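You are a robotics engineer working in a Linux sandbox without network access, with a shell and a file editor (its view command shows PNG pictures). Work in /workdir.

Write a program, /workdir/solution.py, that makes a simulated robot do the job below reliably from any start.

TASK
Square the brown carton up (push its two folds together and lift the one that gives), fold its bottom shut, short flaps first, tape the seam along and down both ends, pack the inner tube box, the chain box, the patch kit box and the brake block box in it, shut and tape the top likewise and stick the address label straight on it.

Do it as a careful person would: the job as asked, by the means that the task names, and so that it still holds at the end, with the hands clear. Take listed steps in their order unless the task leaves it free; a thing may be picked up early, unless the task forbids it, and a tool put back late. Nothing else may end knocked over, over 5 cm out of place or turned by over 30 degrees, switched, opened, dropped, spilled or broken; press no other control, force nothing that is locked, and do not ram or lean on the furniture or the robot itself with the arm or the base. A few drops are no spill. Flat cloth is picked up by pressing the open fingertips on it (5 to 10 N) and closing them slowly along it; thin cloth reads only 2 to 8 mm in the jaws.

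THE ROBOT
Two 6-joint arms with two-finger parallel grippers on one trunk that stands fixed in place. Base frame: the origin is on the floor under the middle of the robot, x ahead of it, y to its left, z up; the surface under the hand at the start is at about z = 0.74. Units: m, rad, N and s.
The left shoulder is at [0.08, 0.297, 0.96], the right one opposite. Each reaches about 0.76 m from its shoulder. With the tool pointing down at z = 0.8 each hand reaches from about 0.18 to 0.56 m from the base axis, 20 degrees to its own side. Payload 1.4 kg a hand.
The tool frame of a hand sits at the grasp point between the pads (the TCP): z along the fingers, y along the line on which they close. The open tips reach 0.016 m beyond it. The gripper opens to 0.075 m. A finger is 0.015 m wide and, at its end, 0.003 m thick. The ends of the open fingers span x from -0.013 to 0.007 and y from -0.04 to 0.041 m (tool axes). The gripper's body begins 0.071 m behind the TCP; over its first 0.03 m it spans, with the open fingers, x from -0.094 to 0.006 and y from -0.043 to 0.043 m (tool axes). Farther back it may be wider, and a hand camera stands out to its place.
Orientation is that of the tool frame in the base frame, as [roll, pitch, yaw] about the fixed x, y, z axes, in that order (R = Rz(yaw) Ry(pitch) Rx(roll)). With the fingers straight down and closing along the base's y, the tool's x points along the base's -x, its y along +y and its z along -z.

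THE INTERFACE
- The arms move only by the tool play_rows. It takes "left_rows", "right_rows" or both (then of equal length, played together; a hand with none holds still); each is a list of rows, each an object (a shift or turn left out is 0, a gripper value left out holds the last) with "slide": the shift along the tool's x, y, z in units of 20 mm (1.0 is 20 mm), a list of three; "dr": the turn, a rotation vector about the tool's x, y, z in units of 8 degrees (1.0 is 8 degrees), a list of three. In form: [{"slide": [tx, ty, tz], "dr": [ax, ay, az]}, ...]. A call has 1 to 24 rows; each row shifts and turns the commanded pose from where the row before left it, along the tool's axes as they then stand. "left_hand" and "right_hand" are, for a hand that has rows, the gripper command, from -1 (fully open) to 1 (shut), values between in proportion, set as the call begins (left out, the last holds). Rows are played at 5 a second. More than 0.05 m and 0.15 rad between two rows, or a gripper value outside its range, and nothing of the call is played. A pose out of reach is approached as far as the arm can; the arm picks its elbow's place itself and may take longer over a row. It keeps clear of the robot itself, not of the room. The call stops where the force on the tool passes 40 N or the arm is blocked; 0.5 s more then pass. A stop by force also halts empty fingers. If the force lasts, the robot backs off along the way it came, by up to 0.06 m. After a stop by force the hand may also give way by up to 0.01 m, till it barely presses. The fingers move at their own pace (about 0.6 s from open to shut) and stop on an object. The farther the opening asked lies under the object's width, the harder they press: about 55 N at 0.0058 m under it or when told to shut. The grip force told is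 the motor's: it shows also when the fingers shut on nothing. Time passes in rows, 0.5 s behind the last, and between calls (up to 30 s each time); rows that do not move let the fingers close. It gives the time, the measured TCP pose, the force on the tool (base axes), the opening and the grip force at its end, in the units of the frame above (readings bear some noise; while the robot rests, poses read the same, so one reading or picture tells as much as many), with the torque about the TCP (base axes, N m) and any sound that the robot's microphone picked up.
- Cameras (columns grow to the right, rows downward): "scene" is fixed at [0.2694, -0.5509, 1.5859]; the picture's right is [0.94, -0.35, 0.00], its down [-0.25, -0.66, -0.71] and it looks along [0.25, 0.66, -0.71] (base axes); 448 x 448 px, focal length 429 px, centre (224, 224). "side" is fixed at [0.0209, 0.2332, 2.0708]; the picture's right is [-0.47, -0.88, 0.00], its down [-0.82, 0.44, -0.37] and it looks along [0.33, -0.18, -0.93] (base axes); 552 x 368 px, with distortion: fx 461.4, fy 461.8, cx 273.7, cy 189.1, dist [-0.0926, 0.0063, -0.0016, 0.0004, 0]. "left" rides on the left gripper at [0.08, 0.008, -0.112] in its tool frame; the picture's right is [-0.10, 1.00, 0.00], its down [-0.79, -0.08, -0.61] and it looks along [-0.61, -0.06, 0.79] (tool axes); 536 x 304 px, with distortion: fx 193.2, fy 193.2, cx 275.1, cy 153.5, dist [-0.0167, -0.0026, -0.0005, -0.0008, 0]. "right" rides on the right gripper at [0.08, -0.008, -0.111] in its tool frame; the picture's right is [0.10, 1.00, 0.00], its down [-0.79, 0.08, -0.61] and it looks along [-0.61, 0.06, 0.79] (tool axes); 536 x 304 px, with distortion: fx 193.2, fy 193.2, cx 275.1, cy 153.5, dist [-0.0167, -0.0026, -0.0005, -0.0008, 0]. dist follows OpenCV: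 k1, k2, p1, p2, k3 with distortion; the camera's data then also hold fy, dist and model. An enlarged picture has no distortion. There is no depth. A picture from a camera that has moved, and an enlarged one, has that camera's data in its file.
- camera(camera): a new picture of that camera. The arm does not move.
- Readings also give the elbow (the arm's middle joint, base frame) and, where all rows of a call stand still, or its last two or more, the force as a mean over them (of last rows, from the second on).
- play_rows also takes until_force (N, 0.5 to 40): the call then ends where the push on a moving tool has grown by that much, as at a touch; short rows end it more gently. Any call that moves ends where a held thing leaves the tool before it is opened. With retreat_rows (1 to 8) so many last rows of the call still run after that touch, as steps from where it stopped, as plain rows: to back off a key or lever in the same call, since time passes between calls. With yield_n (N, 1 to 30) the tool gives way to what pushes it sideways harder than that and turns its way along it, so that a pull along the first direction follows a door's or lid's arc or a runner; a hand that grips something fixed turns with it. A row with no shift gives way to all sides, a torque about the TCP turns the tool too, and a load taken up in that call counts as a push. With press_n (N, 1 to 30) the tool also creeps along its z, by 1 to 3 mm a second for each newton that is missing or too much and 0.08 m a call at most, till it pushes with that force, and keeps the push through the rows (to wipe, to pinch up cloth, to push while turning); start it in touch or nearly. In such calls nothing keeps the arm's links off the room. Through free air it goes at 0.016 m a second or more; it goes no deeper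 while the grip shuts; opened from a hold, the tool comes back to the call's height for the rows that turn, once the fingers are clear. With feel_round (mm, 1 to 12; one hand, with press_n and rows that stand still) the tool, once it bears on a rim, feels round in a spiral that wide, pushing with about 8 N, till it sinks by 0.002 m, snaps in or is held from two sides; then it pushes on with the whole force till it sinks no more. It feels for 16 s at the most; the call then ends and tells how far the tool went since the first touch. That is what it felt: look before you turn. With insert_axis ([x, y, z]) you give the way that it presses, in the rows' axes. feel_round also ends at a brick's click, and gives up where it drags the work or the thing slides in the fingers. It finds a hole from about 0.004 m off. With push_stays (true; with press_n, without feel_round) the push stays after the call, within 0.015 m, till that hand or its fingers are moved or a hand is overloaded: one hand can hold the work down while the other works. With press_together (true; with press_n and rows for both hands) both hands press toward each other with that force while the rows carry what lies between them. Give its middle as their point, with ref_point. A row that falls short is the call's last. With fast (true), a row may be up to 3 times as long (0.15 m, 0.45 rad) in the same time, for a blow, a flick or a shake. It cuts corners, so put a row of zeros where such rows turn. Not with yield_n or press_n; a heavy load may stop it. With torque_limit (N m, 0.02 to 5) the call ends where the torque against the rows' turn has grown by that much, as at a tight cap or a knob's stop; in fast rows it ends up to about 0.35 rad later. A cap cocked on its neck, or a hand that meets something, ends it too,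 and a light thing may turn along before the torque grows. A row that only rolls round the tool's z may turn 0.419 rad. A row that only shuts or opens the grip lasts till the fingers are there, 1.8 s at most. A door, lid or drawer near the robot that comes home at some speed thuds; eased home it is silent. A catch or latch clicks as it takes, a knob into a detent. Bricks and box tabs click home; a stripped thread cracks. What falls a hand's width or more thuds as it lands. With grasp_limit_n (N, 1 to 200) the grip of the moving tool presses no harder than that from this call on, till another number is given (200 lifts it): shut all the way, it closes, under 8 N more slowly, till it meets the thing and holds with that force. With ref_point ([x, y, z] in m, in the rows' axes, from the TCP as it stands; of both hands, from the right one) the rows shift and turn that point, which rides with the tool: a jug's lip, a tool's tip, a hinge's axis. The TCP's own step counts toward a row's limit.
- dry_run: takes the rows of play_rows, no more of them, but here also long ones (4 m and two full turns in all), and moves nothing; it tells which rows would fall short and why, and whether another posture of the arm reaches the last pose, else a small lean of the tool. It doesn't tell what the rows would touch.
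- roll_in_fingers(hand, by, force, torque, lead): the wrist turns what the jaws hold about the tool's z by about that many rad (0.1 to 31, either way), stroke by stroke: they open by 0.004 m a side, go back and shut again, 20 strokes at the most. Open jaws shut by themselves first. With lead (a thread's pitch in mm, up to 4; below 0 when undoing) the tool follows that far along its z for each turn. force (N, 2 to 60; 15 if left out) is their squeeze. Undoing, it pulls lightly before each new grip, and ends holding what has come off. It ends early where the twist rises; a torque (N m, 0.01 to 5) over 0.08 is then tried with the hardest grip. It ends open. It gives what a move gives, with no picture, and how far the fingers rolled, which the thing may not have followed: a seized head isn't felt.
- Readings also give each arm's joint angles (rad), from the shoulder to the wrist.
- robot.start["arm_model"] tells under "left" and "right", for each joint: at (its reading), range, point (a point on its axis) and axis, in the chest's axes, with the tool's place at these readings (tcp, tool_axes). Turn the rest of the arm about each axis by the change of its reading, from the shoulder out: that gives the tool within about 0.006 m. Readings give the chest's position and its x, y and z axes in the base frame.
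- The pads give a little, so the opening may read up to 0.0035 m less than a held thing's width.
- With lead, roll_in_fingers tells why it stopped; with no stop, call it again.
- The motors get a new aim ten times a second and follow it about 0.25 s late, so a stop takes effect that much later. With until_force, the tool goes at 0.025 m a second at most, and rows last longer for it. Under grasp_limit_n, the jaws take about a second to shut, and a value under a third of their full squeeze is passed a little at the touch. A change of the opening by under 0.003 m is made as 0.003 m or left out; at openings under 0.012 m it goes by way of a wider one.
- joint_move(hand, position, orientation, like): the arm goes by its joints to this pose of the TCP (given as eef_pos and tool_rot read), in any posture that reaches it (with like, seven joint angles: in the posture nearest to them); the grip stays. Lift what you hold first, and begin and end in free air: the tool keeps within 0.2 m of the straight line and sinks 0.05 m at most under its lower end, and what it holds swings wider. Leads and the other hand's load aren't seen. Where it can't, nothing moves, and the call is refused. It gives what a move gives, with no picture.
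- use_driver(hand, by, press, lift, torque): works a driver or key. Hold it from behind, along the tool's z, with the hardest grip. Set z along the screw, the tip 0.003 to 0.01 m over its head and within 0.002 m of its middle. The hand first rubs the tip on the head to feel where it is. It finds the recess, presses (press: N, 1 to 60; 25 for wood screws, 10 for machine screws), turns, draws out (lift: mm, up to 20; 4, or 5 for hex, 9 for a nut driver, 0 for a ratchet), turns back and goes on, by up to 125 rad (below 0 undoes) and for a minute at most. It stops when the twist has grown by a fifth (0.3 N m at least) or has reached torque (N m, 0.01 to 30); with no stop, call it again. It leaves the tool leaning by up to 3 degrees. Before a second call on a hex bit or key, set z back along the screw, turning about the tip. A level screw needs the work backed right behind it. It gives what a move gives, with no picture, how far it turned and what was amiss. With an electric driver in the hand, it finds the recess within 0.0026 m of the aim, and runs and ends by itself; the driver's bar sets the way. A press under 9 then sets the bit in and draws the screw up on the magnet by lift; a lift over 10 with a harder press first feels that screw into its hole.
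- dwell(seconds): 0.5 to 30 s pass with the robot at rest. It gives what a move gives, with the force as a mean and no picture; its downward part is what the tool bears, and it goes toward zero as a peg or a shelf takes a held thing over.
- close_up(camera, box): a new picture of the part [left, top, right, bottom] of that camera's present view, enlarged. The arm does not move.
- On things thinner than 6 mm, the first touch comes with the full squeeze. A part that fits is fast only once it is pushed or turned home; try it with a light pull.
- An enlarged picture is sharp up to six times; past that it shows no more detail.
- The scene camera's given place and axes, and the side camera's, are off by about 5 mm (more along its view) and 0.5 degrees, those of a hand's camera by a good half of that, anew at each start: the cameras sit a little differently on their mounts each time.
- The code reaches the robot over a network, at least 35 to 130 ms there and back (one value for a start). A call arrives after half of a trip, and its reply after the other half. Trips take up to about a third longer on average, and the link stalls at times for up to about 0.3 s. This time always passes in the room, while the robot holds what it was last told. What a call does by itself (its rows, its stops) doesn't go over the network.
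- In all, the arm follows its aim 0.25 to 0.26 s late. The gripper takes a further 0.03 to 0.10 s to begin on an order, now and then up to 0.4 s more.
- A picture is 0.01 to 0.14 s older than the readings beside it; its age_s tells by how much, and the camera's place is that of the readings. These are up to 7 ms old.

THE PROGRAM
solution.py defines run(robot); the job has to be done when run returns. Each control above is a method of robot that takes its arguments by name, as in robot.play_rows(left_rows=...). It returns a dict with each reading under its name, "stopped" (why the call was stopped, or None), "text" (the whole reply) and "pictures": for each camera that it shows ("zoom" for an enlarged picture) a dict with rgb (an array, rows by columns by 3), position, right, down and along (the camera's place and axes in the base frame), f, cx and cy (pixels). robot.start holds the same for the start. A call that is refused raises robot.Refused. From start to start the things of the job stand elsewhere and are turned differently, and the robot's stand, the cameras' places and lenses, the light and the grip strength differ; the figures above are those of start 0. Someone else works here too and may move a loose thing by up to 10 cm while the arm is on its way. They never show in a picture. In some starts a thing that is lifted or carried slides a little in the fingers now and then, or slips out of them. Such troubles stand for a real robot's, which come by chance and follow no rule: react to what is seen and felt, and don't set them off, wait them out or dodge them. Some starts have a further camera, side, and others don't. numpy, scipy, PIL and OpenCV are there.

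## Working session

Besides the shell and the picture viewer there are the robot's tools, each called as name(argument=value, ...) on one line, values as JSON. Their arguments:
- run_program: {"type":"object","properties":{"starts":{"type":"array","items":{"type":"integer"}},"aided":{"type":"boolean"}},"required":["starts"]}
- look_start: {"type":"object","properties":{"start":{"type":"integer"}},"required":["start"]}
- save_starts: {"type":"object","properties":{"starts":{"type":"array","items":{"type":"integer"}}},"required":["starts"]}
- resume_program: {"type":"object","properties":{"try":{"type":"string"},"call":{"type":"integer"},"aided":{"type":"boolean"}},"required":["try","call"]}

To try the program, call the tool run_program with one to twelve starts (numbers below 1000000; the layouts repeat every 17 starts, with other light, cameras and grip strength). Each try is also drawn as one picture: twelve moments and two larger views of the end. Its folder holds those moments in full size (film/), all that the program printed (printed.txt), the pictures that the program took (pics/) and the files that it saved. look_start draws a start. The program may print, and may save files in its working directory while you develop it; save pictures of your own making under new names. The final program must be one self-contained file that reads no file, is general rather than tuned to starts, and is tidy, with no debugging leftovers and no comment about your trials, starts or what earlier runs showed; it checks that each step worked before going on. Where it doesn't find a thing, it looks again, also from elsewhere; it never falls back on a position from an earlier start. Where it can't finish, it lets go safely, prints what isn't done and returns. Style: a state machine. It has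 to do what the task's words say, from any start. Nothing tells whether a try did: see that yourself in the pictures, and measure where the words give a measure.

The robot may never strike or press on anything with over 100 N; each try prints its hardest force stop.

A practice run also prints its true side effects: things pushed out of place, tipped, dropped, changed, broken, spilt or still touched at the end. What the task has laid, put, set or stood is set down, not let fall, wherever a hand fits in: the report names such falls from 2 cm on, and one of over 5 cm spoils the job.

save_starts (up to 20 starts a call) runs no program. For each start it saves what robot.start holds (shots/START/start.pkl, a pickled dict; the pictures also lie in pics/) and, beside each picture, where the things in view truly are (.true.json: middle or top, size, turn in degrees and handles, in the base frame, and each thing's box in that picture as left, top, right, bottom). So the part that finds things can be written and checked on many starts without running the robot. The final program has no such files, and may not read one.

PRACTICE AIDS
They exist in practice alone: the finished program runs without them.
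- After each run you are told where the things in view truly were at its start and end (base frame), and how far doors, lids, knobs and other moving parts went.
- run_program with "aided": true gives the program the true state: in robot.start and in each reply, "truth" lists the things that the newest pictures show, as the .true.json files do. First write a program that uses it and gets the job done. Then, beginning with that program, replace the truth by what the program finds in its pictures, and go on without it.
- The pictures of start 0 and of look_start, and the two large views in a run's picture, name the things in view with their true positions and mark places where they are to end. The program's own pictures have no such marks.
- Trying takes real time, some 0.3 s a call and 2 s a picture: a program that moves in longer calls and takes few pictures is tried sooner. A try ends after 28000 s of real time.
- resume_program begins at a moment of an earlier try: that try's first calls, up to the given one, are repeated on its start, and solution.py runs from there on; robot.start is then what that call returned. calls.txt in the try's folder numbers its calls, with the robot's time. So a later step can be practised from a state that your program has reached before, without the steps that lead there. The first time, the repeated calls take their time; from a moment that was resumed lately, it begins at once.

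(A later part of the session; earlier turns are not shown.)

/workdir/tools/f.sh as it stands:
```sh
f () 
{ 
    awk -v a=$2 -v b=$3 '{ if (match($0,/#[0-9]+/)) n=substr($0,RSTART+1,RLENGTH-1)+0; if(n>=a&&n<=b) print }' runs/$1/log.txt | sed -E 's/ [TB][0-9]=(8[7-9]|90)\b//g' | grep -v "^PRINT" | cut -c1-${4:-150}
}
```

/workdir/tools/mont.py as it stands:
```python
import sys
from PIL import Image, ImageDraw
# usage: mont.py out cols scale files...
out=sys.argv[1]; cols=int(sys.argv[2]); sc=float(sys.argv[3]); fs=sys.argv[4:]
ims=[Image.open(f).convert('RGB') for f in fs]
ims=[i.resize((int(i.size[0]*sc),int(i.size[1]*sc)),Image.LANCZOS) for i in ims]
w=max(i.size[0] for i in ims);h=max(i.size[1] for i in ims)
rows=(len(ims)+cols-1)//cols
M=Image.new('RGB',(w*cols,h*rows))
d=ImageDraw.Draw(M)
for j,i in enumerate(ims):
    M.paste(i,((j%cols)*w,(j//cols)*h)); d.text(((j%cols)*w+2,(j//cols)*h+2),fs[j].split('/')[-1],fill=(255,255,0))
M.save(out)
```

```bash
cd /workdir; sed -n 1,400p src/35_holds.py
```

```text
# ---------------------------------------------------------------- holds and pushes
# Each plan gives the aims of one hand through one piece of work, and their cost.

WORK_SPOT, WORK_COURSE = vec(0.385, -0.09), 88      # where both hands get best at the standing carton
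FOLD_SPOTS = np.linspace(-0.03, 0.03, 5)
# The left fingertips' way, as (push, gap behind, gap above); they climb the rising wall so as not to catch on the table.
STOPPING = [(0, 0.02, 0.03), (0, 0.002, 0.004)] + [(2, 0, 0.004)] * 3 + [(2, -0.002, 0.009), (2, -0.003, 0.014)]
# The right jaws' way over the top and back, as (corner angle, push downward, gap behind, gap above).
PAST_SQUARE = [(85, 0, 0, 0.003), (95, 4), (106, 5), (116, 5), (126, 5), (137, 5),
               (126, 2), (114, 2), (102, 1), (90, 0, 0.003, 0.002), (84, 0, 0.02, 0.03)]
FEEL_FROM = 0.016   # from how far over its place a held thing is lowered by feel
ASTRIDE = 0.04      # the opening of the jaws that take the carton past square
FLAP_LEVER = 0.052  # how far from its hinge a short flap is pushed; alike on both sides, or the carton slides
FIRST_BEND = 65     # how far the first long flap is bent by the jaws, degrees
SEAM_SPOT = 0.07    # where the left hand holds the seam, from its middle


def jaws_along(closing, leans, side_leans=(0,)):
    """Tool frames that close along a level direction and lean about it, with a cost for tipping sideways."""
    lean, side_lean, flip = grid(leans, side_leans, (-1, 1))
    z = turn(np.cross(UP, closing), side_lean) @ turn(closing, lean) @ -UP
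    return axes_from(z, np.cross(closing, z) * flip[:, None]), 0.1 * np.abs(side_lean)


def flat_frame(carton):
    """On the table under the middle of the wall that the carton lies on, with x toward the left fold."""
    lowest = min((carton.wall(side).centre for side in LONG_SIDES), key=lambda centre: centre[2])
    return Block(vec(*lowest[:2], TABLE), axes_from(UP, carton.along()), ZERO)


def opened(carton, corner):
    """The lying carton at another corner angle, with the wall that it lies on left in place."""
    other = carton.changed(corner=corner)
    return other.changed(other.centre + flat_frame(carton).centre - flat_frame(other).centre).resting()


def sprung_back(carton):
    """The carton as it is likely to be once nothing holds it."""
    if not carton.upper_end():
        return opened(carton, max(2, carton.corner - 60))
    end = carton.upper_end()
    free = LONG_SIDES if carton.is_shut(60) else range(4)
    return carton.changed(flaps={(side, end): 0.56 * carton.flaps[side, end] for side in free})


def tilted(carton, angle):
    """The flat carton lifted at its right fold as a whole."""
    fold = flat_frame(carton).centre + LENGTH / 2 * carton.along()
    tilt = turn(np.cross(UP, carton.along()), angle)
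    return carton.changed(fold + tilt @ (carton.centre - fold), tilt @ carton.axes)


def fold_aim(arm, carton, spot, corner, squeeze=0.0, back=0.0, above=0.0):
    """Shut fingertips on this hand's fold of the carton, as it opens to a corner angle."""
    left_fold = vec(LENGTH / 2, 0, BOARD)
    right_fold = vec(-LENGTH / 2 - WIDTH * np.cos(corner * DEG), 0, BOARD + WIDTH * np.sin(corner * DEG))
    push, inward = squeeze * unit(left_fold - right_fold), -arm.side * AHEAD
    point, push, lean = (left_fold, -push[0] * AHEAD, 52 if corner > 93 else 35) if arm.side > 0 else (right_fold, push, 24)
    point = point - back * inward + above * UP + spot * LEFT
    axes = axes_from(inward * np.sin(lean * DEG) - UP * np.cos(lean * DEG), LEFT)
    return placed(Aim(point, axes, touch_aims(point, inward, axes).at * vec(0, 1, 1), push), flat_frame(carton))


def astride_aim(arm, carton, spot, corner, press=0.0, back=0.0, above=0.0):
    """Open jaws astride the upper right fold: one fingertip on the top wall, the other behind the right wall."""
    depth = ASTRIDE * np.sin(24 * DEG) - BOARD
    inside = min(0.003, (depth * np.cos(corner * DEG) - BOARD) / np.sin(corner * DEG))
    aim = fold_aim(arm, carton, spot, corner, 0, back - inside, above - depth)
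    return aim._replace(at=TIP - ASTRIDE / 2 * LEFT, force=-press * UP)


def slid_along(carton, way):
    return carton.changed(carton.centre + way * carton.along())


def fold_spot(world, arms, carton, creep=0.0):
    """Where along the folds of the flat carton the hands have most room, if it creeps so far to the left."""
    def cost(arm, pose, spot):
        way = [fold_aim(arm, pose, spot, *moment) for moment in ((2, 0, 0.012), (2, 20), (90, 3))]
        return way_cost(arm, way, world.clutter(), 0) + 300 * spot ** 2

    crept = slid_along(carton, creep)
    if not (world.has_room_for(carton, creep / 2) and world.has_room_for(opened(crept, 90), creep / 2)):
        return None, UNFIT
    return cheapest((spot, cost(arms[0], crept, spot) + cost(arms[1], carton, spot)) for spot in FOLD_SPOTS)


def squaring_plan(world, arms, carton):
    """The left fingertips stop the opened carton while the right jaws raise it and take it past square.

    On the way they push it as far to the right as this and the carrying after it need; that pose is given too.
    """
    left, right = arms

    def plan(there, spot):
        corner = 80 if apart(there, carton) else 106
        stopping = [fold_aim(left, carton, spot, corner, *moment) for moment in STOPPING]
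        stopping += [fold_aim(left, there, spot, angle, 2, 0, 0.014) for angle in (corner, 95)]
        stopping += [fold_aim(left, there, spot, 106, 0, *gaps) for gaps in [(0.004, 0.014), (0.09, 0.08), (0.15, 0.17)]]
        pushing = [astride_aim(right, carton, spot, carton.corner, 0, 0.02, 0.03)]
        pushing += [astride_aim(right, carton, spot, angle, 0, 0, 0.003) for angle in np.linspace(carton.corner, 76, 6)]
        pushing += [astride_aim(right, there, spot, *moment) for moment in PAST_SQUARE]
        yielding = fold_aim(left, there, spot, 106, 0, 0.014, 0.003)    # as far as the wall may push the left hand back
        cost = way_cost(left, stopping + [yielding], world.clutter(), 0) + way_cost(right, pushing, world.clutter(), 0)
        return ({left: stopping, right: pushing}, opened(there, 82)), cost + 600 * spot ** 2

    def rate(there):
        (ways, square), cost = cheapest(plan(there, spot) for spot in FOLD_SPOTS)
        if cost >= UNFIT or not world.has_room_for(opened(there, 135), 0):
            return None, UNFIT
        tip = tip_for(square, BOTTOM)
        return (ways, square), cost + min(carrying_cost(world, arms, square, square.at(WORK_SPOT, WORK_COURSE), tip), 20 * TIGHT) / 4

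    return search([(slid_along(carton, -shift), 60 * shift) for shift in (0, 0.025, 0.05, 0.075, 0.1)], rate, 4)


def drag_plan(arm, point, start, goal, blocks, press, rise=0.0):
    """Shut fingertips that come down on a point of a thing, draw it to a goal and lift off."""
    way, down = carried(Aim(point, LEVEL), start, goal).point - point, -press * UP
    drag = down + 0.45 * press * way / max(norm(way), 0.005)
    moments = [(start, rise + 0.03, ZERO), (start, 0, ZERO), (start, 0, down)]
    moments += [(between(start, goal, part), 0, drag) for part in np.linspace(0, 1, 6)]
    moments += [(goal, 0, down / 2), (goal, 0, ZERO), (goal, rise + 0.05, ZERO)]
    return choose(arm, [Stage(shifted(carried(touch_aims(point, -UP, STEEP), start, pose), above * UP, force),
                              blocks, 2 * (1 + STEEP[:, 2, 2])) for pose, above, force in moments], 0, rigid=True)


def tipping(carton, goal, tip):
    """The poses of a carton that is lifted a little, tipped about its long axis and set down at a goal."""
    poses = [carton.toward(goal, part) for part in np.linspace(0, 1, 10)]
    poses = [pose.tipped(tip * i / 9).resting(0.012) for i, pose in enumerate(poses)]
    return [carton] + poses + [poses[-1].resting(-0.002)]


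def squeeze_plan(world, arm, poses):
    """Shut fingertips on a short wall, from before the touch through the carton's poses to after it.

    They hold best when they meet the wall at a slant, with the back of one finger toward it.
    """
    carton = poses[0]
    wall = carton.wall(carton.side_of(arm))
    inward, normal = unit(carton.centre - wall.centre) @ carton.axes, -wall.axes[:, 0] @ carton.axes
    lean, toward, roll = grid((56, 60), np.arange(0, 360, 5), np.arange(0, 360, 5))
    axes = axes_from(normal, UP) @ turn(UP, toward) @ turn(LEFT, lean) @ turn(UP, roll)
    axes = axes[np.abs(axes[:, :, 0] @ normal + 0.05) < 0.2]
    balance = np.average([block.centre for block in carton.blocks()], 0,
                         [block.half.prod() for block in carton.blocks()])
    point = (wall.centre + BOARD / 2 * wall.axes[:, 0] + balance - 2 * carton.centre) @ carton.axes
    point += 0.02 * (normal - inward)   # toward the sharper corner, so that the squeeze squares the carton
    moments = [(carton, 0.025, 0), (carton, 0, 0)] + [(pose, 0, 8) for pose in poses]
    moments += [(poses[-1], 0, 0), (poses[-1], 0.025, 0)]
    return choose(arm, [Stage(placed(touch_aims(point - gap * inward, inward, axes, force), pose), world.around())
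                        for pose, gap, force in moments], 0, rigid=True)


def carrying_cost(world, arms, carton, goal, tip):
    return sum(squeeze_plan(world, arm, tipping(carton, goal, tip))[1] for arm in arms)


def tip_for(carton, end):
    """By how much the carton has to be tipped, if it lies on a wall, to stand with this end up."""
    return 0 if carton.upper_end() else 90 * np.sign(np.cross(end * carton.axes[:, 2], UP) @ carton.along())


def short_flap_plan(world, arm, carton, side, others=None):
    """Shut fingertips that fold a short flap in and past level, keeping to their half of the carton."""
    end, out = carton.upper_end(), unit(carton.wall(side).centre - carton.centre)
    start, stages = carton.flaps[side, end], []
    angles = [start - 20, *(start + (90 - start) * vec(0, 0.11, 0.22, 0.33, 0.5, 0.67, 0.83, 1))]
    angles += [102, 112 if end == BOTTOM else 105, 102]
    for angle in angles:
        bent = carton.changed(flaps={(k, end): max(angle, carton.flaps[k, end]) for k in SHORT_SIDES})
        bent = bent.squared() if angle > 25 else bent
        face, across, _ = bent.flap(side, end).axes.T
        point = carton.hinge(side, end) + FLAP_LEVER * (UP * np.cos(angle * DEG) - out * np.sin(angle * DEG))
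        lean = np.arccos(np.clip(-ATTITUDES[:, :, 2] @ face, -1, 1)) / DEG
        axes = ATTITUDES[(lean < 70) & ((lean > 50) & (np.abs(ATTITUDES[:, :, 0] @ face) < 0.3) | (angle > 25))]
        blocks = world.around() + [bent.wall(k)._replace(margin=0.004) for k in range(4)]
        blocks += [bent.flap(k, end)._replace(margin=-0.01 if k == side or bent.flaps[k, end] > 80 else 0.004)
                   for k in range(4)]
        blocks.append(Block(carton.centre - 0.2 * out, axes_from(UP, out), vec(0.2, 0.25, 0.6), 0.008))
        aims = touch_aims(point + BOARD / 2 * face, -face, axes, np.clip(angle - start, 0, 20) / 5)
        # The middle of the fingertips keeps to the middle of the flap whichever corner leads, or they would drag it aside.
        aside = np.outer(dot(across @ axes, aims.at - TIP_CORNERS.mean(0)), across)
        stages.append(Stage(shifted(aims, aside, aims.force), blocks, 0.3 * (-axes[:, :, 2] @ face) * (angle < 60)))
    return choose(arm, stages[:-1] + [stages[-1]._replace(others=others)], 0)


def span_plan(world, arm, carton, away):
    """Open jaws that take the left short flap down and then hold both, clear of the long flap `away`."""
    side, end = carton.left_side(), carton.upper_end()
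    out, stages = unit(carton.wall(side).centre - carton.centre), []
    axes, _ = jaws_along(out, np.arange(-50, 51, 5))
    for angle in (30, 50, 65, 80, 95):
        point = (carton.hinge(side, end) + 0.0725 * (UP * np.cos(angle * DEG) - out * np.sin(angle * DEG))
                 - 0.039 * out + BOARD / 2 * UP - 0.005 * carton.wall(away).axes[:, 0])
        blocks = world.around() + carton.blocks()[:4]
        blocks += [carton.flap(away, end, max(45 * (angle > 90), carton.flaps[away, end])), carton.flap(4 - away, end)]
        stages.append(Stage(Aim(point, axes, touch_aims(point, -UP, axes).at * vec(1, 0, 1),
                                -UP * np.clip(angle - 60, 0, 30) / 6), blocks))
    return choose(arm, stages, OPEN, rigid=True)


def pinch_plan(world, arm, poses, side, others=None, leave=0.05):
    """Jaws that come down over a standing flap, go with it through the carton's poses and draw off it again."""
    flaps = [pose.flap(side, pose.upper_end()) for pose in poses]
    spot, lean, flip = grid(np.linspace(-1, 1, 7) * (flaps[0].half[1] - 0.012), np.arange(-80, 81, 5), (-1, 1))
    z = turn(AHEAD, lean) @ -UP
    axes, stages = axes_from(z, np.cross(AHEAD, z) * flip[:, None]), []
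    for i, back in [(0, 0.05)] + [(i, 0) for i in range(len(poses))] + [(-1, leave)]:
        blocks = [block._replace(margin=-0.003) for block in poses[i].blocks()]
        blocks.append(flaps[i]._replace(half=flaps[i].half + back * AHEAD))
        stages.append(Stage(placed(Aim((0.018 + back) * UP + spot[:, None] * LEFT, axes), flaps[i]),
                            world.around() + blocks, 0, others))
    return choose(arm, stages, 0.014, rigid=True)


def bend_plan(world, arm, carton, side, angles, others, leave=0.05):
    return pinch_plan(world, arm, [carton.bent([side], angle) for angle in angles], side, others, leave)


def truing_plan(world, arms, carton, goal):
    """Both hands on the short flaps of the standing tube, which they draw to a goal and a little past square."""
    poses = [carton.toward(goal, min(part, 1)).changed(corner=carton.corner + (92 - carton.corner) * part)
             for part in (0, 0.25, 0.5, 0.75, 1, 1.2, 1)]
    ways, total, others = {}, 0, None
    for arm in arms:
        ways[arm], cost = pinch_plan(world, arm, poses, carton.side_of(arm), others)
        total, others = total + cost, swept(arm, ways[arm][-2:], 0.034)
    return ways, total


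def seam_plan(world, arm, carton, others, taping):
    """Jaws that bear on both long flaps across the seam and take them down; also their opening at each aim.

    They keep clear of the other arm, first as it holds a flap and then as it comes taping.
    """
    end, lid = carton.upper_end(), carton.lid()
    start = min(carton.flaps[side, end] for side in LONG_SIDES) - 3
    axes, cost = jaws_along(lid.axes[:, 1], np.arange(-50, 51, 5), (-5, 0, 5))
    cost = cost + 2 * np.maximum(axes[:, 2, 2] + 0.87, 0)
    moments = [(start, 0.05, 0)] + [(start + (68 - start) * part, 0, 5 * part) for part in (0, 0.35, 0.7, 1)]
    stages, openings = [], []
    for angle, above, force in moments + [(80, 0, 5.5), (90, 0, 6)]:
        flaps = [carton.flap(side, end, max(angle, carton.flaps[side, end] - 3)) for side in LONG_SIDES]
        high, low = sorted((flap.centre + flap.axes @ vec(BOARD / 2, 0, 0.019) for flap in flaps), key=lambda p: -p[2])
        across = (low - high) @ lid.axes[:, 1]
        openings.append(min(OPEN, abs(across)))
        point = high + np.sign(across) * openings[-1] / 2 * lid.axes[:, 1] + SEAM_SPOT * lid.axes[:, 0] + above * UP
        push = -force * sum(flap.axes[:, 0] * (angle >= carton.flaps[side, end] - 3) for side, flap in zip(LONG_SIDES, flaps))
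        stages.append(Stage(Aim(point, axes, touch_aims(point, -UP, axes).at * vec(1, 0, 1), push * vec(0.5, 0.5, 1)),
                            world.around() + carton.blocks()[:4], cost, taping if angle == 90 else others if angle < 70 else None))
    aims, cost = choose(arm, stages, OPEN, rigid=True)
    return (aims, openings), cost


def first_bend_plan(world, arm, carton, side, others):
    """The first long flap bent over the short ones, and then a little more."""
    angles = [*np.linspace(carton.flaps[side, carton.upper_end()], FIRST_BEND - 10, 5), FIRST_BEND]
    return bend_plan(world, arm, carton, side, angles, others, 0)


def slip_off_plan(world, arm, carton, hold):
    """Loosened jaws that slide along the long flap that they held and off its end, swivelling as they must."""
    out, swivel = arm.side * carton.along(), np.arange(-40, 41, 10)
    way = (LENGTH / 2 + 0.055 - (hold.point - carton.centre) @ out) * out
    blocks = world.around() + [block._replace(margin=-0.006) for block in carton.blocks()]
    return choose(arm, [Stage(Aim(hold.point + part * way, turn(hold.axes[:, 1], min(1, 2 * part) * swivel) @ hold.axes),
                              blocks, np.abs(swivel) / 10) for part in np.linspace(0, 1, 9)[1:]], 0.022, rigid=True)


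def second_bend_plan(world, arm, carton, side, others):
    """The second long flap bent as far as the first one leaves room for, and eased back."""
    start = carton.flaps[side, carton.upper_end()]
    return search([(angle, (68 - angle) / 2) for angle in (68, 63, 58)], lambda angle: bend_plan(
        world, arm, carton, side, [*np.linspace(start, angle, 5), 0.55 * angle], others), 5)


def long_flaps_cost(world, left, right, carton, first, others=None):
    """The cost of the holds that shut the long flaps, with this one before the other."""
    hold, cost = first_bend_plan(world, right, carton, first, others)
    holding, half_shut = swept(right, hold[-1:], 0.022), carton.bent(SHORT_SIDES, 88).bent([first], FIRST_BEND)
    if cost < UNFIT:
        cost += second_bend_plan(world, left, half_shut, 4 - first, holding)[1]
    return cost + seam_plan(world, left, half_shut.bent([4 - first], 30), holding, None)[1]


def shutting_cost(world, left, right, carton, first):
    """The cost of all the holds that shut the upper end, with this long flap before the other."""
    side, carton = carton.left_side(), carton.squared()
    span, cost = span_plan(world, left, carton, first)
    spanning = swept(left, span[-1:], OPEN)
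    cost += long_flaps_cost(world, left, right, carton.bent(SHORT_SIDES, 92), first, spanning)
    if cost < UNFIT:
        cost += short_flap_plan(world, left, carton, side)[1]
        cost += short_flap_plan(world, right, carton, 2 - side, spanning)[1]
    return cost


def brace_plan(world, arm, lid, others):
    """Shut fingertips that press the carton to the table beside the seam."""
    index, along, across = grid(np.arange(len(STEEP)), (-0.06, -0.02, 0.02, 0.06), (-0.048, 0.048))
    point = lid.centre + np.c_[along, -across] @ lid.axes[:, :2].T
    cost = 3 * np.abs(along - 0.02) + 2 * (1 + STEEP[index, 2, 2])
    return choose(arm, [Stage(touch_aims(point + above * UP, -UP, STEEP[index], force), world.around(), cost, others)
                        for above, force in ((0.025, 0), (0, 13))], 0, rigid=True)


def gun_hold(lean, flipped):
    """A hold on the gun's handle, in the gun's frame; flipped, the hand camera looks over the roll."""
    along = -0.06 if flipped else 0.001 * lean - 0.082
    return Aim(vec(along, HANDLE[1], -0.002), turn(LEFT, -lean) @ DOWN @ turn(UP, 180 * flipped))


def roller_aim(hold, lid, along, height, slope, ahead=0.0, up=0.0):
    """The gun's roller at a place in the seam's plane, with the gun sloping down to it from its handle."""
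    axes = axes_from(LEFT, -vec(np.cos(slope * DEG), 0, np.sin(slope * DEG))) @ hold.axes
    return placed(Aim(vec(along, 0, height), axes, (ROLLER - hold.point) @ hold.axes, vec(ahead, 0, up)), lid)


# Places of the roller, as (along the seam, over the lid, slope of the gun, push along the seam, push upward).
WALL_RUN, WALL_DEPTH = LENGTH / 2 + BOARD + ROLLER_RADIUS, 0.045
FAR_DEPTH = 0.06    # the tape ends up to two centimetres behind the roller
TAPE_BEFORE = (-WALL_RUN - 0.02, -WALL_DEPTH, 79, 0, 0)
TAPE_UP = [(-WALL_RUN, -WALL_DEPTH, 79, 0, 0), (-WALL_RUN, -WALL_DEPTH, 79, 4, 0), (-WALL_RUN, -0.02, 79, 4, 0)]
TAPE_CLIMB = [(-WALL_RUN + 0.8 * rise, rise - 0.003, 79, 2.5, 0) for rise in np.arange(0, 0.035, 0.006)]
TAPE_OVER = [(-0.108, ROLLER_RADIUS, 79, 1.5, -4), (-0.015, ROLLER_RADIUS, 92, 1, -4.5)]
TAPE_BACK = [(-0.015, 0.035, 92, 0, 0), (-WALL_RUN - 0.02, 0.035, 79, 0, 0)]
TAPE_OFF = [(WALL_RUN + 0.012, -0.05, 42, 0, 0), (WALL_RUN + 0.045, -0.02, 56, 0, 0), (WALL_RUN + 0.05, 0.045, 60, 0, 0)]


def tape_along(slope):
    return [(0.03, ROLLER_RADIUS, 70, 1, -4.5), (0.06, ROLLER_RADIUS, 45, 1, -4.5), (0.085, ROLLER_RADIUS, slope, 0.5, -4)]


def tape_to_edge(slope):
    return [(along, ROLLER_RADIUS, slope, 0.5, -4) for along in (0.062, 0.108)]


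def tape_round(slope, beyond=0.008):
    return [(0.122, 0.0085, slope, 0, -1), (WALL_RUN + beyond, 0.003, slope, 0, 0), (WALL_RUN + beyond, -0.015, slope, 0, 0)]


def tape_down(slope):
    return [(WALL_RUN, -0.015, slope, -4, 0), (WALL_RUN, -FAR_DEPTH, slope + 6, -4, -0.5),
            (WALL_RUN, -FAR_DEPTH, slope + 6, 0, 0)]


def tape_braced(slope):
    """The places that the roller goes through while the left hand braces the carton."""
    return tape_to_edge(slope) + tape_round(slope) + tape_down(slope)


def with_gun(arm, hold):
    loaded = copy(arm)
    loaded.load(hold, GUN_SPHERES, GUN_WEIGHT, ROLL)
    loaded.opening = 0.02
    return loaded


def taping_plan(world, left, right, lid, holds):
    """A hold on the gun and its slope at the far wall, low enough for the left arm to reach over it."""
    options, blocks = [], world.around()
    for hold in holds:
        loaded = with_gun(right, hold)
        start = way_cost(loaded, [roller_aim(hold, lid, *place) for place in [TAPE_BEFORE] + TAPE_UP + TAPE_CLIMB[:4] + TAPE_OVER], blocks)
        for slope in range(-10, 36, 5) if start < UNFIT else (20,):
            way = [roller_aim(hold, lid, *place) for place in tape_along(slope) + tape_braced(slope) + TAPE_OFF]
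            options.append(((hold, slope, swept(loaded, way[3:-3])), start + way_cost(loaded, way, blocks) + 0.02 * abs(slope)))
    return search(options, lambda option: (option[:2], brace_plan(world, left, lid, option[2])[1]), 2.5)


TAPING_HOLDS = [gun_hold(lean, True) for lean in range(-12, 13, 3)]
GUN_HOLDS = [gun_hold(lean, False) for lean in (0, 10, 20, 30, 40)] + TAPING_HOLDS
GUN_JAWS = 0.055


def grasp_costs(arm, holds, thing, blocks, opening):
    """The cost of each hold on a thing that lies on the table, with the way down to it."""
    return np.max([posture_costs(arm, Stage(shifted(placed(holds, thing), above * UP), blocks), opening)[1]
                   for above in (0, 0.07)], 0)


def gun_costs(world, arm, gun, holds):
    return grasp_costs(arm, stack(holds), gun, world.all_but('gun'), GUN_JAWS)


def gun_aside(world, arm, gun):
    """A place for the gun well to the right and across the arm, where it can be gripped the other way round."""
    here, options = gun_costs(world, arm, gun, GUN_HOLDS), []
    for distance, direction, across in zip(*grid(np.arange(0.33, 0.5, 0.03), range(-70, -10, 5), (70, 82, 94))):
        axes = turn(UP, direction + across)
        centre = arm.base + distance * heading(direction) - axes @ HANDLE
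        place = gun._replace(centre=vec(*centre[:2], gun.centre[2]), axes=axes)
        centres, radii = place.centre + GUN_SPHERES[:, :3] @ axes.T, GUN_SPHERES[:, 3]
        if centres[:, 0].min() > world.table_edge + 0.02 and clearance(centres, radii, world.all_but('gun')) > 0.025:
            cost = np.min(here + gun_costs(world, arm, place, GUN_HOLDS)) + gun_costs(world, arm, place, TAPING_HOLDS).mean()
            options.append((place, cost + 60 * max(centres[:, 1].max() + 0.54, 0) + 3 * apart(place, gun)))
    return best_of(options or [(gun, 0)], 'lay the gun ready')
```

```bash
cd /workdir; ls runs | tail -20; source tools/f.sh; f 118_start129 225 360 190 | cut -c1-190 | head -110
```

```text
116_start127
116_start130
117_start119
117_start120
117_start121
117_start122
117_start133
117_start147
118_start123
118_start124
118_start126
118_start128
118_start129
118_start131
118_start132
118_start136
118_start164
119_start124
120_start124
121_start124
#233 confirm carton 0.399 -0.113 0.871 u90 z-1.00 th88 B0=103 B2=103 | off 5 slr 8.28/0.12 0s -3 -2 -1 yaw+0.2 th-0 B0+3 T2+3 B3+4 
=== #233 fold_long_flaps t=459 cpu=110 
#239 pinch carton 0.399 -0.113 0.871 u90 z-1.00 th88 B0=103 T2=2 B2=103 | off 5 slr 6.62/0.12 0s -3 +1 -1 yaw+1.2 th-1 B0+6 T2-3 B2-3 B3+3 
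#247 fold_long_flaps carton 0.392 -0.112 0.874 u90 z-1.00 th88 B1=63 T3=3 | off 10 slr 4.42/0.19 1s -4 -1 -4 yaw+0.6 th-0 T1-3 B3+15 <<<<15
#254 pinch carton 0.392 -0.112 0.874 u90 z-1.00 th88 T0=-2 B1=63 T3=5 | off 3 slr 3.02/0.14 1s -2 -2 -4 yaw+0.7 th+0 T1-3 
TROUBLE the jaws missed a flap #256 ['fold_long_flaps:2471', 'pinch:2452']
l [ 0.322 -0.016  0.979] err [2 0 2] dq [-0.2 -0.3  0.2  0.8  0.4  0.5] F [ 0.1 -2.4 -1.5] w 0.0000
r [ 0.427 -0.212  0.947] err [ 0 -1  2] dq [ 0.1  0.5 -0.  -0.4  0.6 -0.3] F [ 0.3  2.  -0.2] w 0.0026
=== #256 take_stock t=492 cpu=113 
#283 take_stock carton 0.459 -0.177 0.871 u88 z-1.00 th89 T0=-3 B0=84 T1=-2 B1=32 | off 102 lslr 16.23/0.77 5s -0 -5 -1 yaw+0.3 th-1 B0-36 T1+7 B1+4 T2+3 B2-27 <<<<11
#283 take_stock gun [ 0.355 -0.561  0.769] 16 | off 13 lslr 3.67/0.00 0s  
#283 take_stock inner tube box [0.258 0.169 0.761] -87 | off 8 lslr 3.27/0.27 1s -1 -2 +0 yaw+2.3 
#283 take_stock chain box [0.229 0.315 0.755] -57 | off 2 lslr 3.05/0.66 0s -5 +6 +0 yaw-1.7 <<<<11
#283 take_stock patch kit box [0.4   0.235 0.752] 142 | off 2 lslr 4.88/0.41 1s -5 +6 +0 yaw-0.9 <<<<9
#283 take_stock brake block box [0.426 0.355 0.755] -129 | off 9 lslr 3.71/1.09 1s -3 +3 +0 yaw+1.2 
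=== #283 stand_up t=572 cpu=123 
#292 carry carton 0.459 -0.177 0.871 u88 z-1.00 th89 B0=84 T1=5 B1=32 | off 0 slr 5.74/0.45 1s -0 -4 -1 yaw+0.1 th+1 B0-36 B1+5 B2-21 <<<<11
#298 carry carton 0.388 -0.108 0.871 u86 z-1.00 th89 B0=84 T1=5 B1=32 | off 9 slr 5.63/0.42 2s +1 -0 -1 yaw-0.0 th+1 B0-35 B1+4 B2-19 <<<<10
=== #298 fold_short_flaps t=615 cpu=137 
#307 fold_short_flaps carton 0.388 -0.108 0.871 u86 z-1.00 th89 B0=84 T1=3 B1=32 | off 3 slr 6.39/0.21 1s -2 -3 -1 yaw+0.0 th-0 B0-33 B2-17 B3+4 <<<<10
#313 confirm carton 0.397 -0.107 0.871 u88 z-1.00 th88 B0=98 B1=36 B2=102 | off 12 slr 6.31/0.29 1s -3 -4 -1 yaw-0.0 th+0 T0-4 B0-32 T2+3 <<<<10
#323 confirm carton 0.398 -0.107 0.871 u87 z-1.00 th88 T0=-4 B0=104 T1=2 B1=36 T2=3 B2=106 | off 1 slr 8.12/0.21 1s -3 -3 -1 yaw+0.3 th-1 B0-7 B2-17 B3+4 
=== #323 fold_long_flaps t=664 cpu=143 
#329 pinch carton 0.398 -0.107 0.871 u87 z-1.00 th88 T0=-5 B0=104 T1=2 B1=36 T2=3 B2=106 | off 6 slr 7.25/0.16 1s +1 -3 -1 yaw+1.0 th-3 B0-7 B2-21 
#337 fold_long_flaps carton 0.397 -0.107 0.872 u88 z-1.00 th88 T0=-4 B1=64 | off 5 slr 4.79/0.15 1s -3 -2 -2 yaw+0.7 th-1 T2+3 B3+15 <<<<15
#344 pinch carton 0.397 -0.107 0.873 u88 z-1.00 th88 T0=-6 B1=64 | off 0 slr 3.31/0.14 1s -2 -2 -2 yaw+0.4 th-0  
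TROUBLE the jaws missed a flap #346 ['fold_long_flaps:2471', 'pinch:2452']
l [ 0.332 -0.007  0.979] err [ 2 -2  2] dq [-0.2 -0.2 -0.   1.2  0.4  0.7] F [-0.1 -2.2 -1.8] w 0.0000
r [ 0.425 -0.212  0.946] err [ 0 -1  0] dq [ 0.1  0.2  0.2 -0.9  0.5 -0.1] F [0.3 1.3 0.4] w 0.0026
=== #346 take_stock t=694 cpu=146 
```

```bash
cd /workdir; cat src/55_eyes.py | sed -n 1,260p
```

```text
# ---------------------------------------------------------------- finding things

def alone(block):
    return [block]


def gun_reds(gun):
    """The gun's handle, and its hub as a twelve-sided disc."""
    hub = [Block(ROLL + 0.025 * UP, turn(UP, angle), vec(0.0345, 0.0092, 0.0002)) for angle in range(0, 180, 30)]
    return [moved(part, ORIGIN, gun) for part in hub + [Block(HANDLE, LEVEL, HANDLE_HALF - vec(0.002, 0.0005, 0.001))]]


def box_look(**colours):
    return Look(alone, evidence(white=0, plaster=0, dark=0, **colours), printed=True)


LOOKS = {'carton': Look(Carton.blocks, evidence(card=1, tape=1, dark=0, white=0, red=0, orange=0, yellow=0, green=0, blue=0), True),
         'gun': Look(gun_reds, evidence(red=1, dark=0, white=0, tape=0, orange=0)),
         'sign': Look(alone, evidence(white=1, dark=0, plaster=0, card=0, tape=0)),
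         'feeder': Look(alone, evidence(dark=1, white=0)),
         'label': Look(alone, evidence(white=1, plaster=0, dark=-0.5)),
         'table': Look(alone, evidence(**{**dict.fromkeys(PALETTE, 0), 'wood': 1, 'plaster': -1, 'white': -1})),
         'inner tube box': box_look(blue=1),
         'chain box': box_look(yellow=1, tape=0, card=-0.3),
         'patch kit box': box_look(green=1),
         'brake block box': box_look(orange=1, tape=0.8, red=0, card=0)}

# How freely a thing shifts (m) and turns (degrees) in a fit, and how far it is sought.
ON_TABLE = vec(0.02, 0.02, 0, 0, 0, 8)
GUN_IN_HAND, BOX_IN_HAND = vec(0.005, 0.002, 0.005, 1, 5, 2), vec(0.004, 0.002, 0.004, 0.5, 1, 0.5)
NEARBY, TUMBLED, ANYWHERE = vec(0.13, 0.13, 50), vec(0.13, 0.13, 180), vec(0.3, 0.58, 180)
WORKSPACE = vec(0.42, -0.05, TABLE)
TAPE_GAIN = 0.12    # how much warmer in colour tape is than card, at least
# The spots on the end walls and the seam where tape is looked for, in the lid's frame, and which way each faces.
TAPE_SPOTS = np.array([(along, 0, 0.002) for along in np.linspace(-0.103, 0.103, 21)]
                      + [(side * 0.115, 0, -depth) for side in (-1, 1) for depth in (0.01, 0.02, 0.03, 0.04)])
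TAPE_FACES = np.array([UP if z > 0 else np.sign(x) * AHEAD for x, _, z in TAPE_SPOTS])
HALVES = {'feeder': FEEDER_HALF, 'gun': GUN_HALF, **{name: slot.half for name, slot in SLOTS.items()}}


class Sighting(namedtuple('Sighting', 'thing support doubt')):
    """A pose of a thing, and how much of the pictures speaks for it and against it, in whole views of it."""

    def worth(self):
        return self.support - 2 * self.doubt

    def trusted(self, share=0.6):
        return self.support > 0.25 and self.doubt < share * self.support


def nudged(thing, x):
    """A thing shifted and turned by six numbers; for the carton, nine more bend its corner and its flaps."""
    centre, axes = thing.centre + x[:3], rotation(x[3:6] * DEG) @ thing.axes
    if isinstance(thing, Block):
        return thing._replace(centre=centre, axes=axes)
    corner, *bends = np.r_[x[6:], np.zeros(9)]
    carton = thing.changed(centre, axes, thing.corner + corner)
    return (carton if carton.upper_end() else carton.resting()).changed(
        flaps={key: min(angle + bend, 90 if key[0] in LONG_SIDES else 130) for (key, angle), bend in zip(thing.flaps.items(), bends)})


def scan(look, guess, pictures, reach):
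    """The pose, within a reach of the guess, at which a thing and the pixels of its colour overlap best."""
    random = np.random.default_rng(0)
    blocks = look.parts(guess)
    areas = vec(*map(face_area, blocks))
    points = np.array([blocks[i].centre - guess.centre + blocks[i].axes @ (blocks[i].half * np.sin(random.uniform(-1.3, 1.3, 3)))
                       for i in random.choice(len(blocks), 90, p=areas / areas.sum())])
    moves = random.uniform(-1, 1, (6000, 3)) * reach
    for strictness, step in ((0, 1), (0.5, 0.6), (1, 0.3), (2, 0.15), (2, 0)):
        places = guess.centre + moves[:, None] * vec(1, 1, 0) + points @ turn(UP, -moves[:, 2])
        seen = (picture.evidence_at(places) for picture in pictures)
        votes = sum(np.where(part > 0, part, strictness * part).mean(1) for part in seen)
        if not look.printed:    # other things share the colours of the boxes
            votes += sum(2 * picture.explained(blocks, guess.centre, moves) for picture in pictures)
        moves = np.repeat(moves[np.argsort(-votes)[:30]], 40, 0)
        moves += random.normal(0, step, moves.shape) * np.minimum(reach, (0.012, 0.012, 15))
    return nudged(guess, vec(*moves[0, :2], 0, 0, 0, moves[0, 2]))


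def appraise(look, thing, pictures, point):
    """Weigh a pose by the colours within it; since glare washes these out, a clear outline counts as one more view."""
    parts = look.parts(thing)
    support, doubt = sum(picture.agreement(parts, point) for picture in pictures) / max(map(face_area, parts))
    outlined = not look.creased and any(picture.match(parts, 0.003, False).share > 0.75 for picture in pictures)
    return Sighting(thing, support + outlined, doubt)


def locate(look, guesses, pictures, others, spread, reach):
    """The best sighting of a thing in some pictures: near one of the guesses, or else within reach of them."""
    def refined(guess):
        reaches = (0.022, 0.012, 0.007, 0.004) if look.creased else (0.012, 0.008, 0.005, 0.003)
        x = fit(lambda x: look.parts(nudged(guess, x)), spread, pictures, reaches, look.creased)
        return appraise(look, nudged(guess, x), pictures, guesses[0].centre)

    for picture in pictures:
        picture.attend(look, others)
    near = max(map(refined, guesses), key=Sighting.worth)
    if near.support > 0.5 and near.doubt < 0.02 * near.support:
        return near
    return max([near] + [refined(scan(look, guess, pictures, reach)) for guess in guesses], key=Sighting.worth)


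def flat_carton_in(pictures):
    flat = Carton(WORKSPACE, axes_from(AHEAD, LEFT), 2).resting()
    return locate(LOOKS['carton'], [flat], pictures, TRUNK, ON_TABLE, vec(0.25, 0.35, 60)).thing


def play_of(carton):
    """How far the carton's pose, corner and flaps are likely to be from what is expected."""
    if carton.corner < 45:
        return np.r_[ON_TABLE, 6, np.full(8, 0.5)]
    covered = {end: min(carton.flaps[side, end] for side in LONG_SIDES) > 80 for end in (TOP, BOTTOM)}
    return np.r_[ON_TABLE, 1 if max(carton.flaps.values()) > 80 else 6,
                 [0 if covered[end] and side in SHORT_SIDES or carton.wall(side).axes[2, 0] < -0.95
                  else 12 if end == carton.upper_end() else 4 for side, end in carton.flaps]]


def locate_carton(guesses, pictures, others, reach):
    look, spread = LOOKS['carton'], play_of(guesses[0])
    sighting = locate(look, guesses, pictures, others, spread, reach)
    if sighting.doubt > 0.1 * sighting.support and guesses[0].is_loose() and guesses[0].corner > 45:
        askew = [nudged(guesses[0], np.r_[np.zeros(6), change]) for change in (-30, 25)]
        sighting = max(sighting, locate(look, askew, pictures, others, spread, reach), key=Sighting.worth)
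    if sighting.thing.is_shut(58):
        # Tape and print pass for the edge of a raised flap, so only the outline can tell that a flap is up.
        shut = appraise(look, sighting.thing.bent(range(4), 90), pictures, guesses[0].centre)
        if shut.worth() > sighting.worth() - 0.02 * len(pictures) * guesses[0].is_shut():
            return shut
    return sighting


def slid(hold, x):
    return hold._replace(point=hold.point + hold.axes @ x[:3], axes=hold.axes @ rotation(x[3:] * DEG))


def pose_held(arm, hold, thing):
    return moved(ORIGIN._replace(half=thing.half), Block(*hold[:3]), Block(*arm.measured(hold.at)[:3]))


class Eyes:
    """Takes the pictures, and keeps the world up to date with them."""

    def __init__(self, hands, world):
        self.hands, self.world = hands, world
        data = hands.robot.start['pictures']
        self.cameras = {None: Camera('scene', data['scene']), **{arm: Camera(arm.name, data[arm.name], arm) for arm in hands.arms}}
        self.first = {arm: Picture(camera, data[camera.name], hands) for arm, camera in self.cameras.items()}
        self.learn_tints(self.first.values())
        self.surveyed = False

    def learn_tints(self, pictures):
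        for camera in self.cameras.values():
            camera.tint = tint_of(np.vstack([picture.colours[::4, ::4].reshape(-1, 3)
                                             for picture in pictures if picture.camera is camera]))
        for picture in pictures:
            picture.shares = None

    def shoot(self, arm=None):
        camera = self.cameras[arm]
        return Picture(camera, self.hands.robot.camera(camera=camera.name)['pictures'][camera.name], self.hands)

    def close_up(self, point, radius):
        """An enlarged picture by the scene camera of what lies round a point."""
        whole = self.first[None]
        pixel, depth = whole.project(point)
        half = min(radius * whole.focal[0] / depth, whole.size.min() / 2)
        pixel = np.clip(pixel, half, whole.size - half)
        reply = self.hands.robot.close_up(camera='scene', box=np.r_[pixel - half, pixel + half].astype(int).tolist())
        return Picture(self.cameras[None], reply['pictures']['zoom'], self.hands)

    def viewpoints(self, arm, point, blocks, count, direction=-UP):
        """Aims from which a hand's camera looks at a point, as unlike each other as can be."""
        lens = self.cameras[arm].mount
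        index, across, distance = grid(np.arange(len(ATTITUDES)), (-0.45, 0, 0.45), (0.25, 0.33))
        sight = unit(np.outer(across, AHEAD) + vec(0, -0.3, 1)) @ lens.axes.T
        aims = Aim(point, ATTITUDES[index], lens.centre + distance[:, None] * sight)
        aims = pick(aims, dot(aims.axes, sight[:, None]) @ unit(direction) > 0.72)
        blocks = [block._replace(margin=block.margin + 0.01) for block in blocks]
        q, cost = posture_costs(arm, Stage(aims, blocks, 0, self.hands.spheres_of_other(arm)))
        cost += np.maximum(0.27 - arm.chain(q).position[:, 0], 0) * 50
        q, chosen = q[cost < min(cost.min() + 0.5, TIGHT)], [arm.solve(arm.aim)]
        for _ in range(min(count, len(q))):
            chosen.append(q[np.argmax(np.min([norm((q - other) * LEVERS) for other in chosen], 0))])
        for i in range(1, len(chosen)):
            chosen[i:] = sorted(chosen[i:], key=lambda other: np.abs(other - chosen[i - 1]).max())
        return [arm.aim_of(q) for q in chosen[1:]]

    def calibrate(self, carton, pictures):
        """Find how the arms and cameras are off, from pictures of a carton that lay still; give its pose."""
        def model(x):
            for arm, part in zip(self.hands.arms, x[6:24].reshape(2, 9)):
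                taught = arm.joints(vec(0.35, 0.2 * arm.side, 0.85), DOWN)
                arm.offset, arm.shift = part[:6], part[6:] + arm.chain(taught).position - arm.chain(taught + part[:6]).position
            for camera, part in zip(self.cameras.values(), x[24:].reshape(3, 6)):
                camera.error = part
            for picture in pictures:
                picture.place()
            return nudged(carton, x[:6]).blocks()

        arm_spread = np.r_[vec(0.8, 0.6, 0.7, 3, 2, 3) * DEG, 0.004, 0.004, 0.004]
        scene_spread, hand_spread = np.r_[0.006, 0.006, 0.01, [0.5 * DEG] * 3], np.r_[0.003, 0.003, 0.006, [0.3 * DEG] * 3]
        spread = np.r_[ON_TABLE, arm_spread, arm_spread, scene_spread, hand_spread, hand_spread]
        x = fit(model, spread, pictures, (0.06, 0.045, 0.03, 0.02, 0.012, 0.007, 0.004, 0.003), False)
        model(x)
        for arm in self.hands.arms:
            arm.aim = arm.aim_of(arm.true_joints(arm.wanted - arm.trim))
        return nudged(carton, x[:6])

    def survey(self):
        """Look at the flat carton from many sides, to learn both where things are and how the arms are off."""
        pictures = list(self.first.values())
        for arm in self.hands.arms:
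            self.hands.travel(arm, arm.raised(), [block for block in UNSEEN if clearance(*arm.spheres(arm.read), [block]) > 0])
        self.take_in(pictures + self.look_round((2 * flat_carton_in(pictures).centre + WORKSPACE) / 3, UNSEEN, 8))

    def take_in(self, pictures):
        """Calibrate, and find everything; twice over, since things hide each other."""
        things = self.world.things
        self.learn_tints(pictures)
        things['carton'] = self.calibrate(flat_carton_in(pictures), pictures)
        middle = self.find_table(pictures)
        sign = Block(vec(self.world.table_edge + 0.52, things['carton'].centre[1], TABLE + 0.131), turn(LEFT, 35), SIGN_HALF)
        things['sign'] = self.sight('sign', [sign], pictures, vec(0.07, 0.2, 20)).thing
        for name, half in HALVES.items():
            things[name] = self.sight(name, [Block(middle + half[2] * UP, LEVEL, half)], pictures, ANYWHERE).thing
        for name in ('carton', *HALVES):
            self.seek(name, [things[name]], pictures)
        feeder = things['feeder'].centre
        label = self.seek('label', [Block(vec(*feeder[:2], LABEL_HEIGHT), LEVEL, LABEL_HALF)], pictures, vec(0.05, 0.05, 180))
        if (feeder - label.centre) @ label.axes[:, 0] < 0:
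            things['label'] = label._replace(axes=turn(UP, 180) @ label.axes)
        self.surveyed = True

    def find_table(self, pictures):
        """Find the table's front edge and the walls at its ends, in a map of where wood shows; give its middle."""
        xs, ys = np.arange(-0.1, 1.2, 0.005), np.arange(-1.1, 0.9, 0.005)
        points = np.stack(np.broadcast_arrays(xs[:, None], ys, TABLE), -1)
        for picture in pictures:
            picture.attend(LOOKS['table'], self.world.carton.blocks() + TRUNK)
        seen = np.array([picture.evidence_at(points) for picture in pictures])
        wood = seen.sum(0) / (np.abs(seen).sum(0) + 1)
        sums = cv2.matchTemplate(np.float32(wood), np.ones(np.rint(TABLE_SIZE / 0.005).astype(int), np.float32), cv2.TM_CCORR)
        front, right = np.unravel_index(sums.argmax(), sums.shape)
        self.world.table_edge = xs[front]
        self.world.walls = [Block(vec(0, ys[right] + beyond, 1), LEVEL, vec(1.5, 0.1, 1), margin)
                            for beyond, margin in ((-0.1, 0), (TABLE_SIZE[1] + 0.1, 0.04))]
        return vec(*(vec(xs[front], ys[right]) + TABLE_SIZE / 2), TABLE)

    def look_round(self, point, blocks, count):
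        """Pictures of what lies round a point, from several places by each hand that is free; it ends raised."""
        hands, pictures = self.hands, []
        hands.travel(hands.right, hands.right.raised(), blocks)
        for arm in [arm for arm in hands.arms if not arm.aim.force.any()]:
            for i, aim in enumerate(self.viewpoints(arm, point, blocks, count)):
                hands.travel(arm, aim, blocks, rest=1)
                pictures += [self.shoot(arm)] + [self.close_up(point, 0.3) for _ in range(i % 4 == 0)]
            hands.travel(arm, arm.raised(), blocks)
        return pictures + [self.shoot()]
```

```bash
cd /workdir; cat src/55_eyes.py | sed -n 260,350p; ls runs/118_start129/kept | awk -F_ '{print $1}' | sort -u | sed -n 1,400p | tr '\n' ' ' | cut -c1-900; cat tools/pics.py
```

```text
    def glance(self, point, radius):
        """Pictures of what lies round a point, by the cameras that have it in view from where they are."""
        pictures = [self.close_up(point, radius)]
        for arm in self.hands.arms:
            lens = moved(self.cameras[arm].mount, ORIGIN, Block(*arm.measured()[:3]))
            x, y, z = (point - lens.centre) @ lens.axes
            if max(abs(x) - 1.4 * z, abs(y) - 0.8 * z) < radius / 3:
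                pictures.append(self.shoot(arm))
        return pictures

    def sight(self, name, guesses, pictures, reach=NEARBY):
        others = self.world.screens(name, *['carton'] * (name == 'label'))
        if name == 'carton':
            return locate_carton(guesses, pictures, others, reach)
        return locate(LOOKS[name], guesses, pictures, others, ON_TABLE, reach)

    def find(self, name, *expected):
        """Find a thing where it is expected or was last seen, or near there, without moving."""
        guesses = expected or [self.world.things[name]]
        sighting = self.sight(name, guesses, self.glance(guesses[0].centre, 0.28 if name in ('carton', 'gun') else 0.17))
        surprise = name == 'carton' and min(apart(guess, sighting.thing) for guess in guesses) > 0.03
        if not sighting.trusted(0.15 if surprise else 0.6):
            raise Trouble(f'the {name} is not to be seen')
        self.world.things[name] = sighting.thing
        return sighting.thing

    def confirm(self, expected, within=0.025):
        """Find the carton after work that should have left it in its place."""
        carton = self.find('carton', expected)
        if apart(carton, expected) > within:
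            raise Trouble('the carton did not stay in its place')
        return carton

    def find_held(self, arm, name, hold, thing):
        """A hold as the pictures show it: the thing may have shifted and turned between the pads."""
        def parts(guess):
            return LOOKS[name].parts(pose_held(arm, guess, thing))

        def refined(guess):
            found = slid(guess, fit(lambda x: parts(slid(guess, x)), spread, pictures, (0.012, 0.008, 0.005, 0.003), False))
            return Sighting(found, *sum(picture.agreement(parts(found), centre) for picture in pictures))

        spread, angles = (GUN_IN_HAND, (0, -26, -13, 13, 26)) if name == 'gun' else (BOX_IN_HAND, (0,))
        centre = pose_held(arm, hold, thing).centre
        pictures = [self.shoot(arm)] if name == 'gun' else self.glance(centre, 2 * thing.half[0])
        for picture in pictures:
            picture.attend(LOOKS[name], self.world.screens())
        near, *turned = (refined(slid(hold, vec(0, 0, 0, 0, angle, 0))) for angle in angles)
        return max([near._replace(support=1.05 * near.support)] + turned, key=Sighting.worth).thing

    def tape_gains(self, picture):
        """By how much the spots that are to be taped are warmer in colour than the card beside them."""
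        lid = self.world.carton.lid()
        points = lid.centre + (TAPE_SPOTS[:, None] + np.outer((-0.05, -0.008, 0.008, 0.05), LEFT)) @ lid.axes.T
        facing = dot(unit(picture.pose.centre - points), (TAPE_FACES @ lid.axes.T)[:, None])
        picture.attend(LOOKS['carton'], self.world.screens('carton'))
        pixels, depth = picture.project(points)
        warmth = picture.sample(picture.colours[..., 0], pixels) - picture.camera.tint[0]
        warmth = np.where(picture.shows(pixels, depth) & (facing > 0.25), np.maximum(warmth, -0.15), np.nan)
        return np.nan_to_num(warmth[:, 1:3].min(1) - np.fmax(warmth[:, 0], warmth[:, 3]))

    def tape_shows(self):
        """At which of its spots tape is to be seen; the hands look where need be, clear of flaps that may have risen."""
        hands, carton = self.hands, self.world.carton
        blocks = self.world.everything() + sprung_back(carton).blocks()
        shows = self.tape_gains(self.close_up(carton.centre, 0.2)) > TAPE_GAIN
        for arm in hands.arms:
            out = arm.side * carton.along()
            for aim in self.viewpoints(arm, carton.lid().centre + LENGTH / 2 * out, blocks, 3, -out - 0.8 * UP):
                if not shows.all():
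                    hands.travel(arm, aim, blocks, rest=1)
                    shows |= self.tape_gains(self.shoot(arm)) > TAPE_GAIN
            hands.travel(arm, arm.raised(), blocks)
        return shows

    def seek(self, name, guesses, pictures, reach=NEARBY):
        """Find a thing in these pictures; failing that, look from above where it was, then all over the table."""
        sighting = self.sight(name, guesses, pictures, reach)
        for point in (guesses[0].centre, WORKSPACE + 0.3 * LEFT, WORKSPACE - 0.3 * LEFT):
            if not sighting.trusted():
                pictures = self.look_round(point, self.world.everything(), 2)
                sighting = self.sight(name, [nudged(guess, np.r_[(point - guess.centre)[:2], np.zeros(4)]) for guess in guesses],
                                      pictures, reach + vec(0.12, 0.12, 0))
        if not sighting.trusted():
            raise Trouble(f'the {name} is nowhere to be found')
        self.world.things[name] = sighting.thing
        return sighting.thing


000 007 008 010 015 017 020 021 025 028 030 036 037 040 042 045 050 051 053 056 058 062 069 070 076 096 097 1009 1010 1013 1014 1017 1023 1024 1032 1049 1050 1052 1057 1058 1059 106 1069 107 1070 1071 1076 1077 108 1092 1093 1100 1101 1107 1108 1110 1111 112 113 114 121 122 123 149 150 151 156 157 158 164 165 166 176 177 178 186 187 188 194 195 196 207 208 209 217 218 219 228 229 230 237 238 239 248 249 250 256 257 258 265 266 267 272 273 274 280 281 282 287 288 289 303 304 309 315 316 318 321 329 330 331 335 336 337 345 346 347 351 352 353 361 362 363 368 369 370 376 377 378 383 384 385 398 399 404 410 411 413 416 424 425 426 430 431 432 441 442 443 448 449 450 456 457 458 463 464 465 473 474 475 489 490 491 496 497 498 503 504 505 518 519 520 531 532 539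 540 552 566 567 570 571 572 573 576 585 586 587 593 594 595 603 604 605 610 611 612 620 621 632 633 634 635 636 651 652 653 654 661 6
"tools/pics.py RUN cols scale n n n: the pictures of these calls"
import sys,glob,os
run=glob.glob('/workdir/runs/%s*'%sys.argv[1])[0]; d='/kept/' if os.path.exists(run+'/kept') else '/pics/'
F=sorted((f for f in glob.glob(run+d+'*.png') if '/000_' not in f),key=lambda f:int(os.path.basename(f).split('_')[0])); N=[int(l.split()[0]) for l in open(run+'/calls.txt') if 'camera' in l or 'close_up' in l]
D=dict(zip(N[::-1],F[::-1])); os.system('python3 /workdir/tools/mont.py /workdir/view/a.png %s %s '%tuple(sys.argv[2:4])+' '.join(D[int(n)] for n in sys.argv[4:] if int(n) in D))
```

```bash
cd /workdir; python3 tools/pics.py 118_start129 3 1 245 246 247 252 253 254; sed -n '233,262p' runs/118_start129/calls.txt | cut -c1-140
```

```text
233 459.0 s camera
234 463.2 s play_rows
235 465.2 s play_rows
236 466.0 s play_rows
237 466.1 s close_up
238 466.2 s camera
239 466.3 s camera
240 468.3 s play_rows
241 469.9 s play_rows
242 474.6 s play_rows
243 476.2 s play_rows
244 477.6 s play_rows
245 477.7 s close_up
246 477.8 s camera
247 477.9 s camera
248 480.4 s play_rows
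249 485.9 s play_rows
250 486.7 s play_rows
251 487.6 s play_rows
252 487.6 s close_up
253 487.7 s camera
254 487.9 s camera
255 490.6 s play_rows
256 492.1 s play_rows
257 493.7 s play_rows
258 495.7 s play_rows
259 497.1 s play_rows
260 499.5 s play_rows
261 504.6 s play_rows
262 510.1 s play_rows
```

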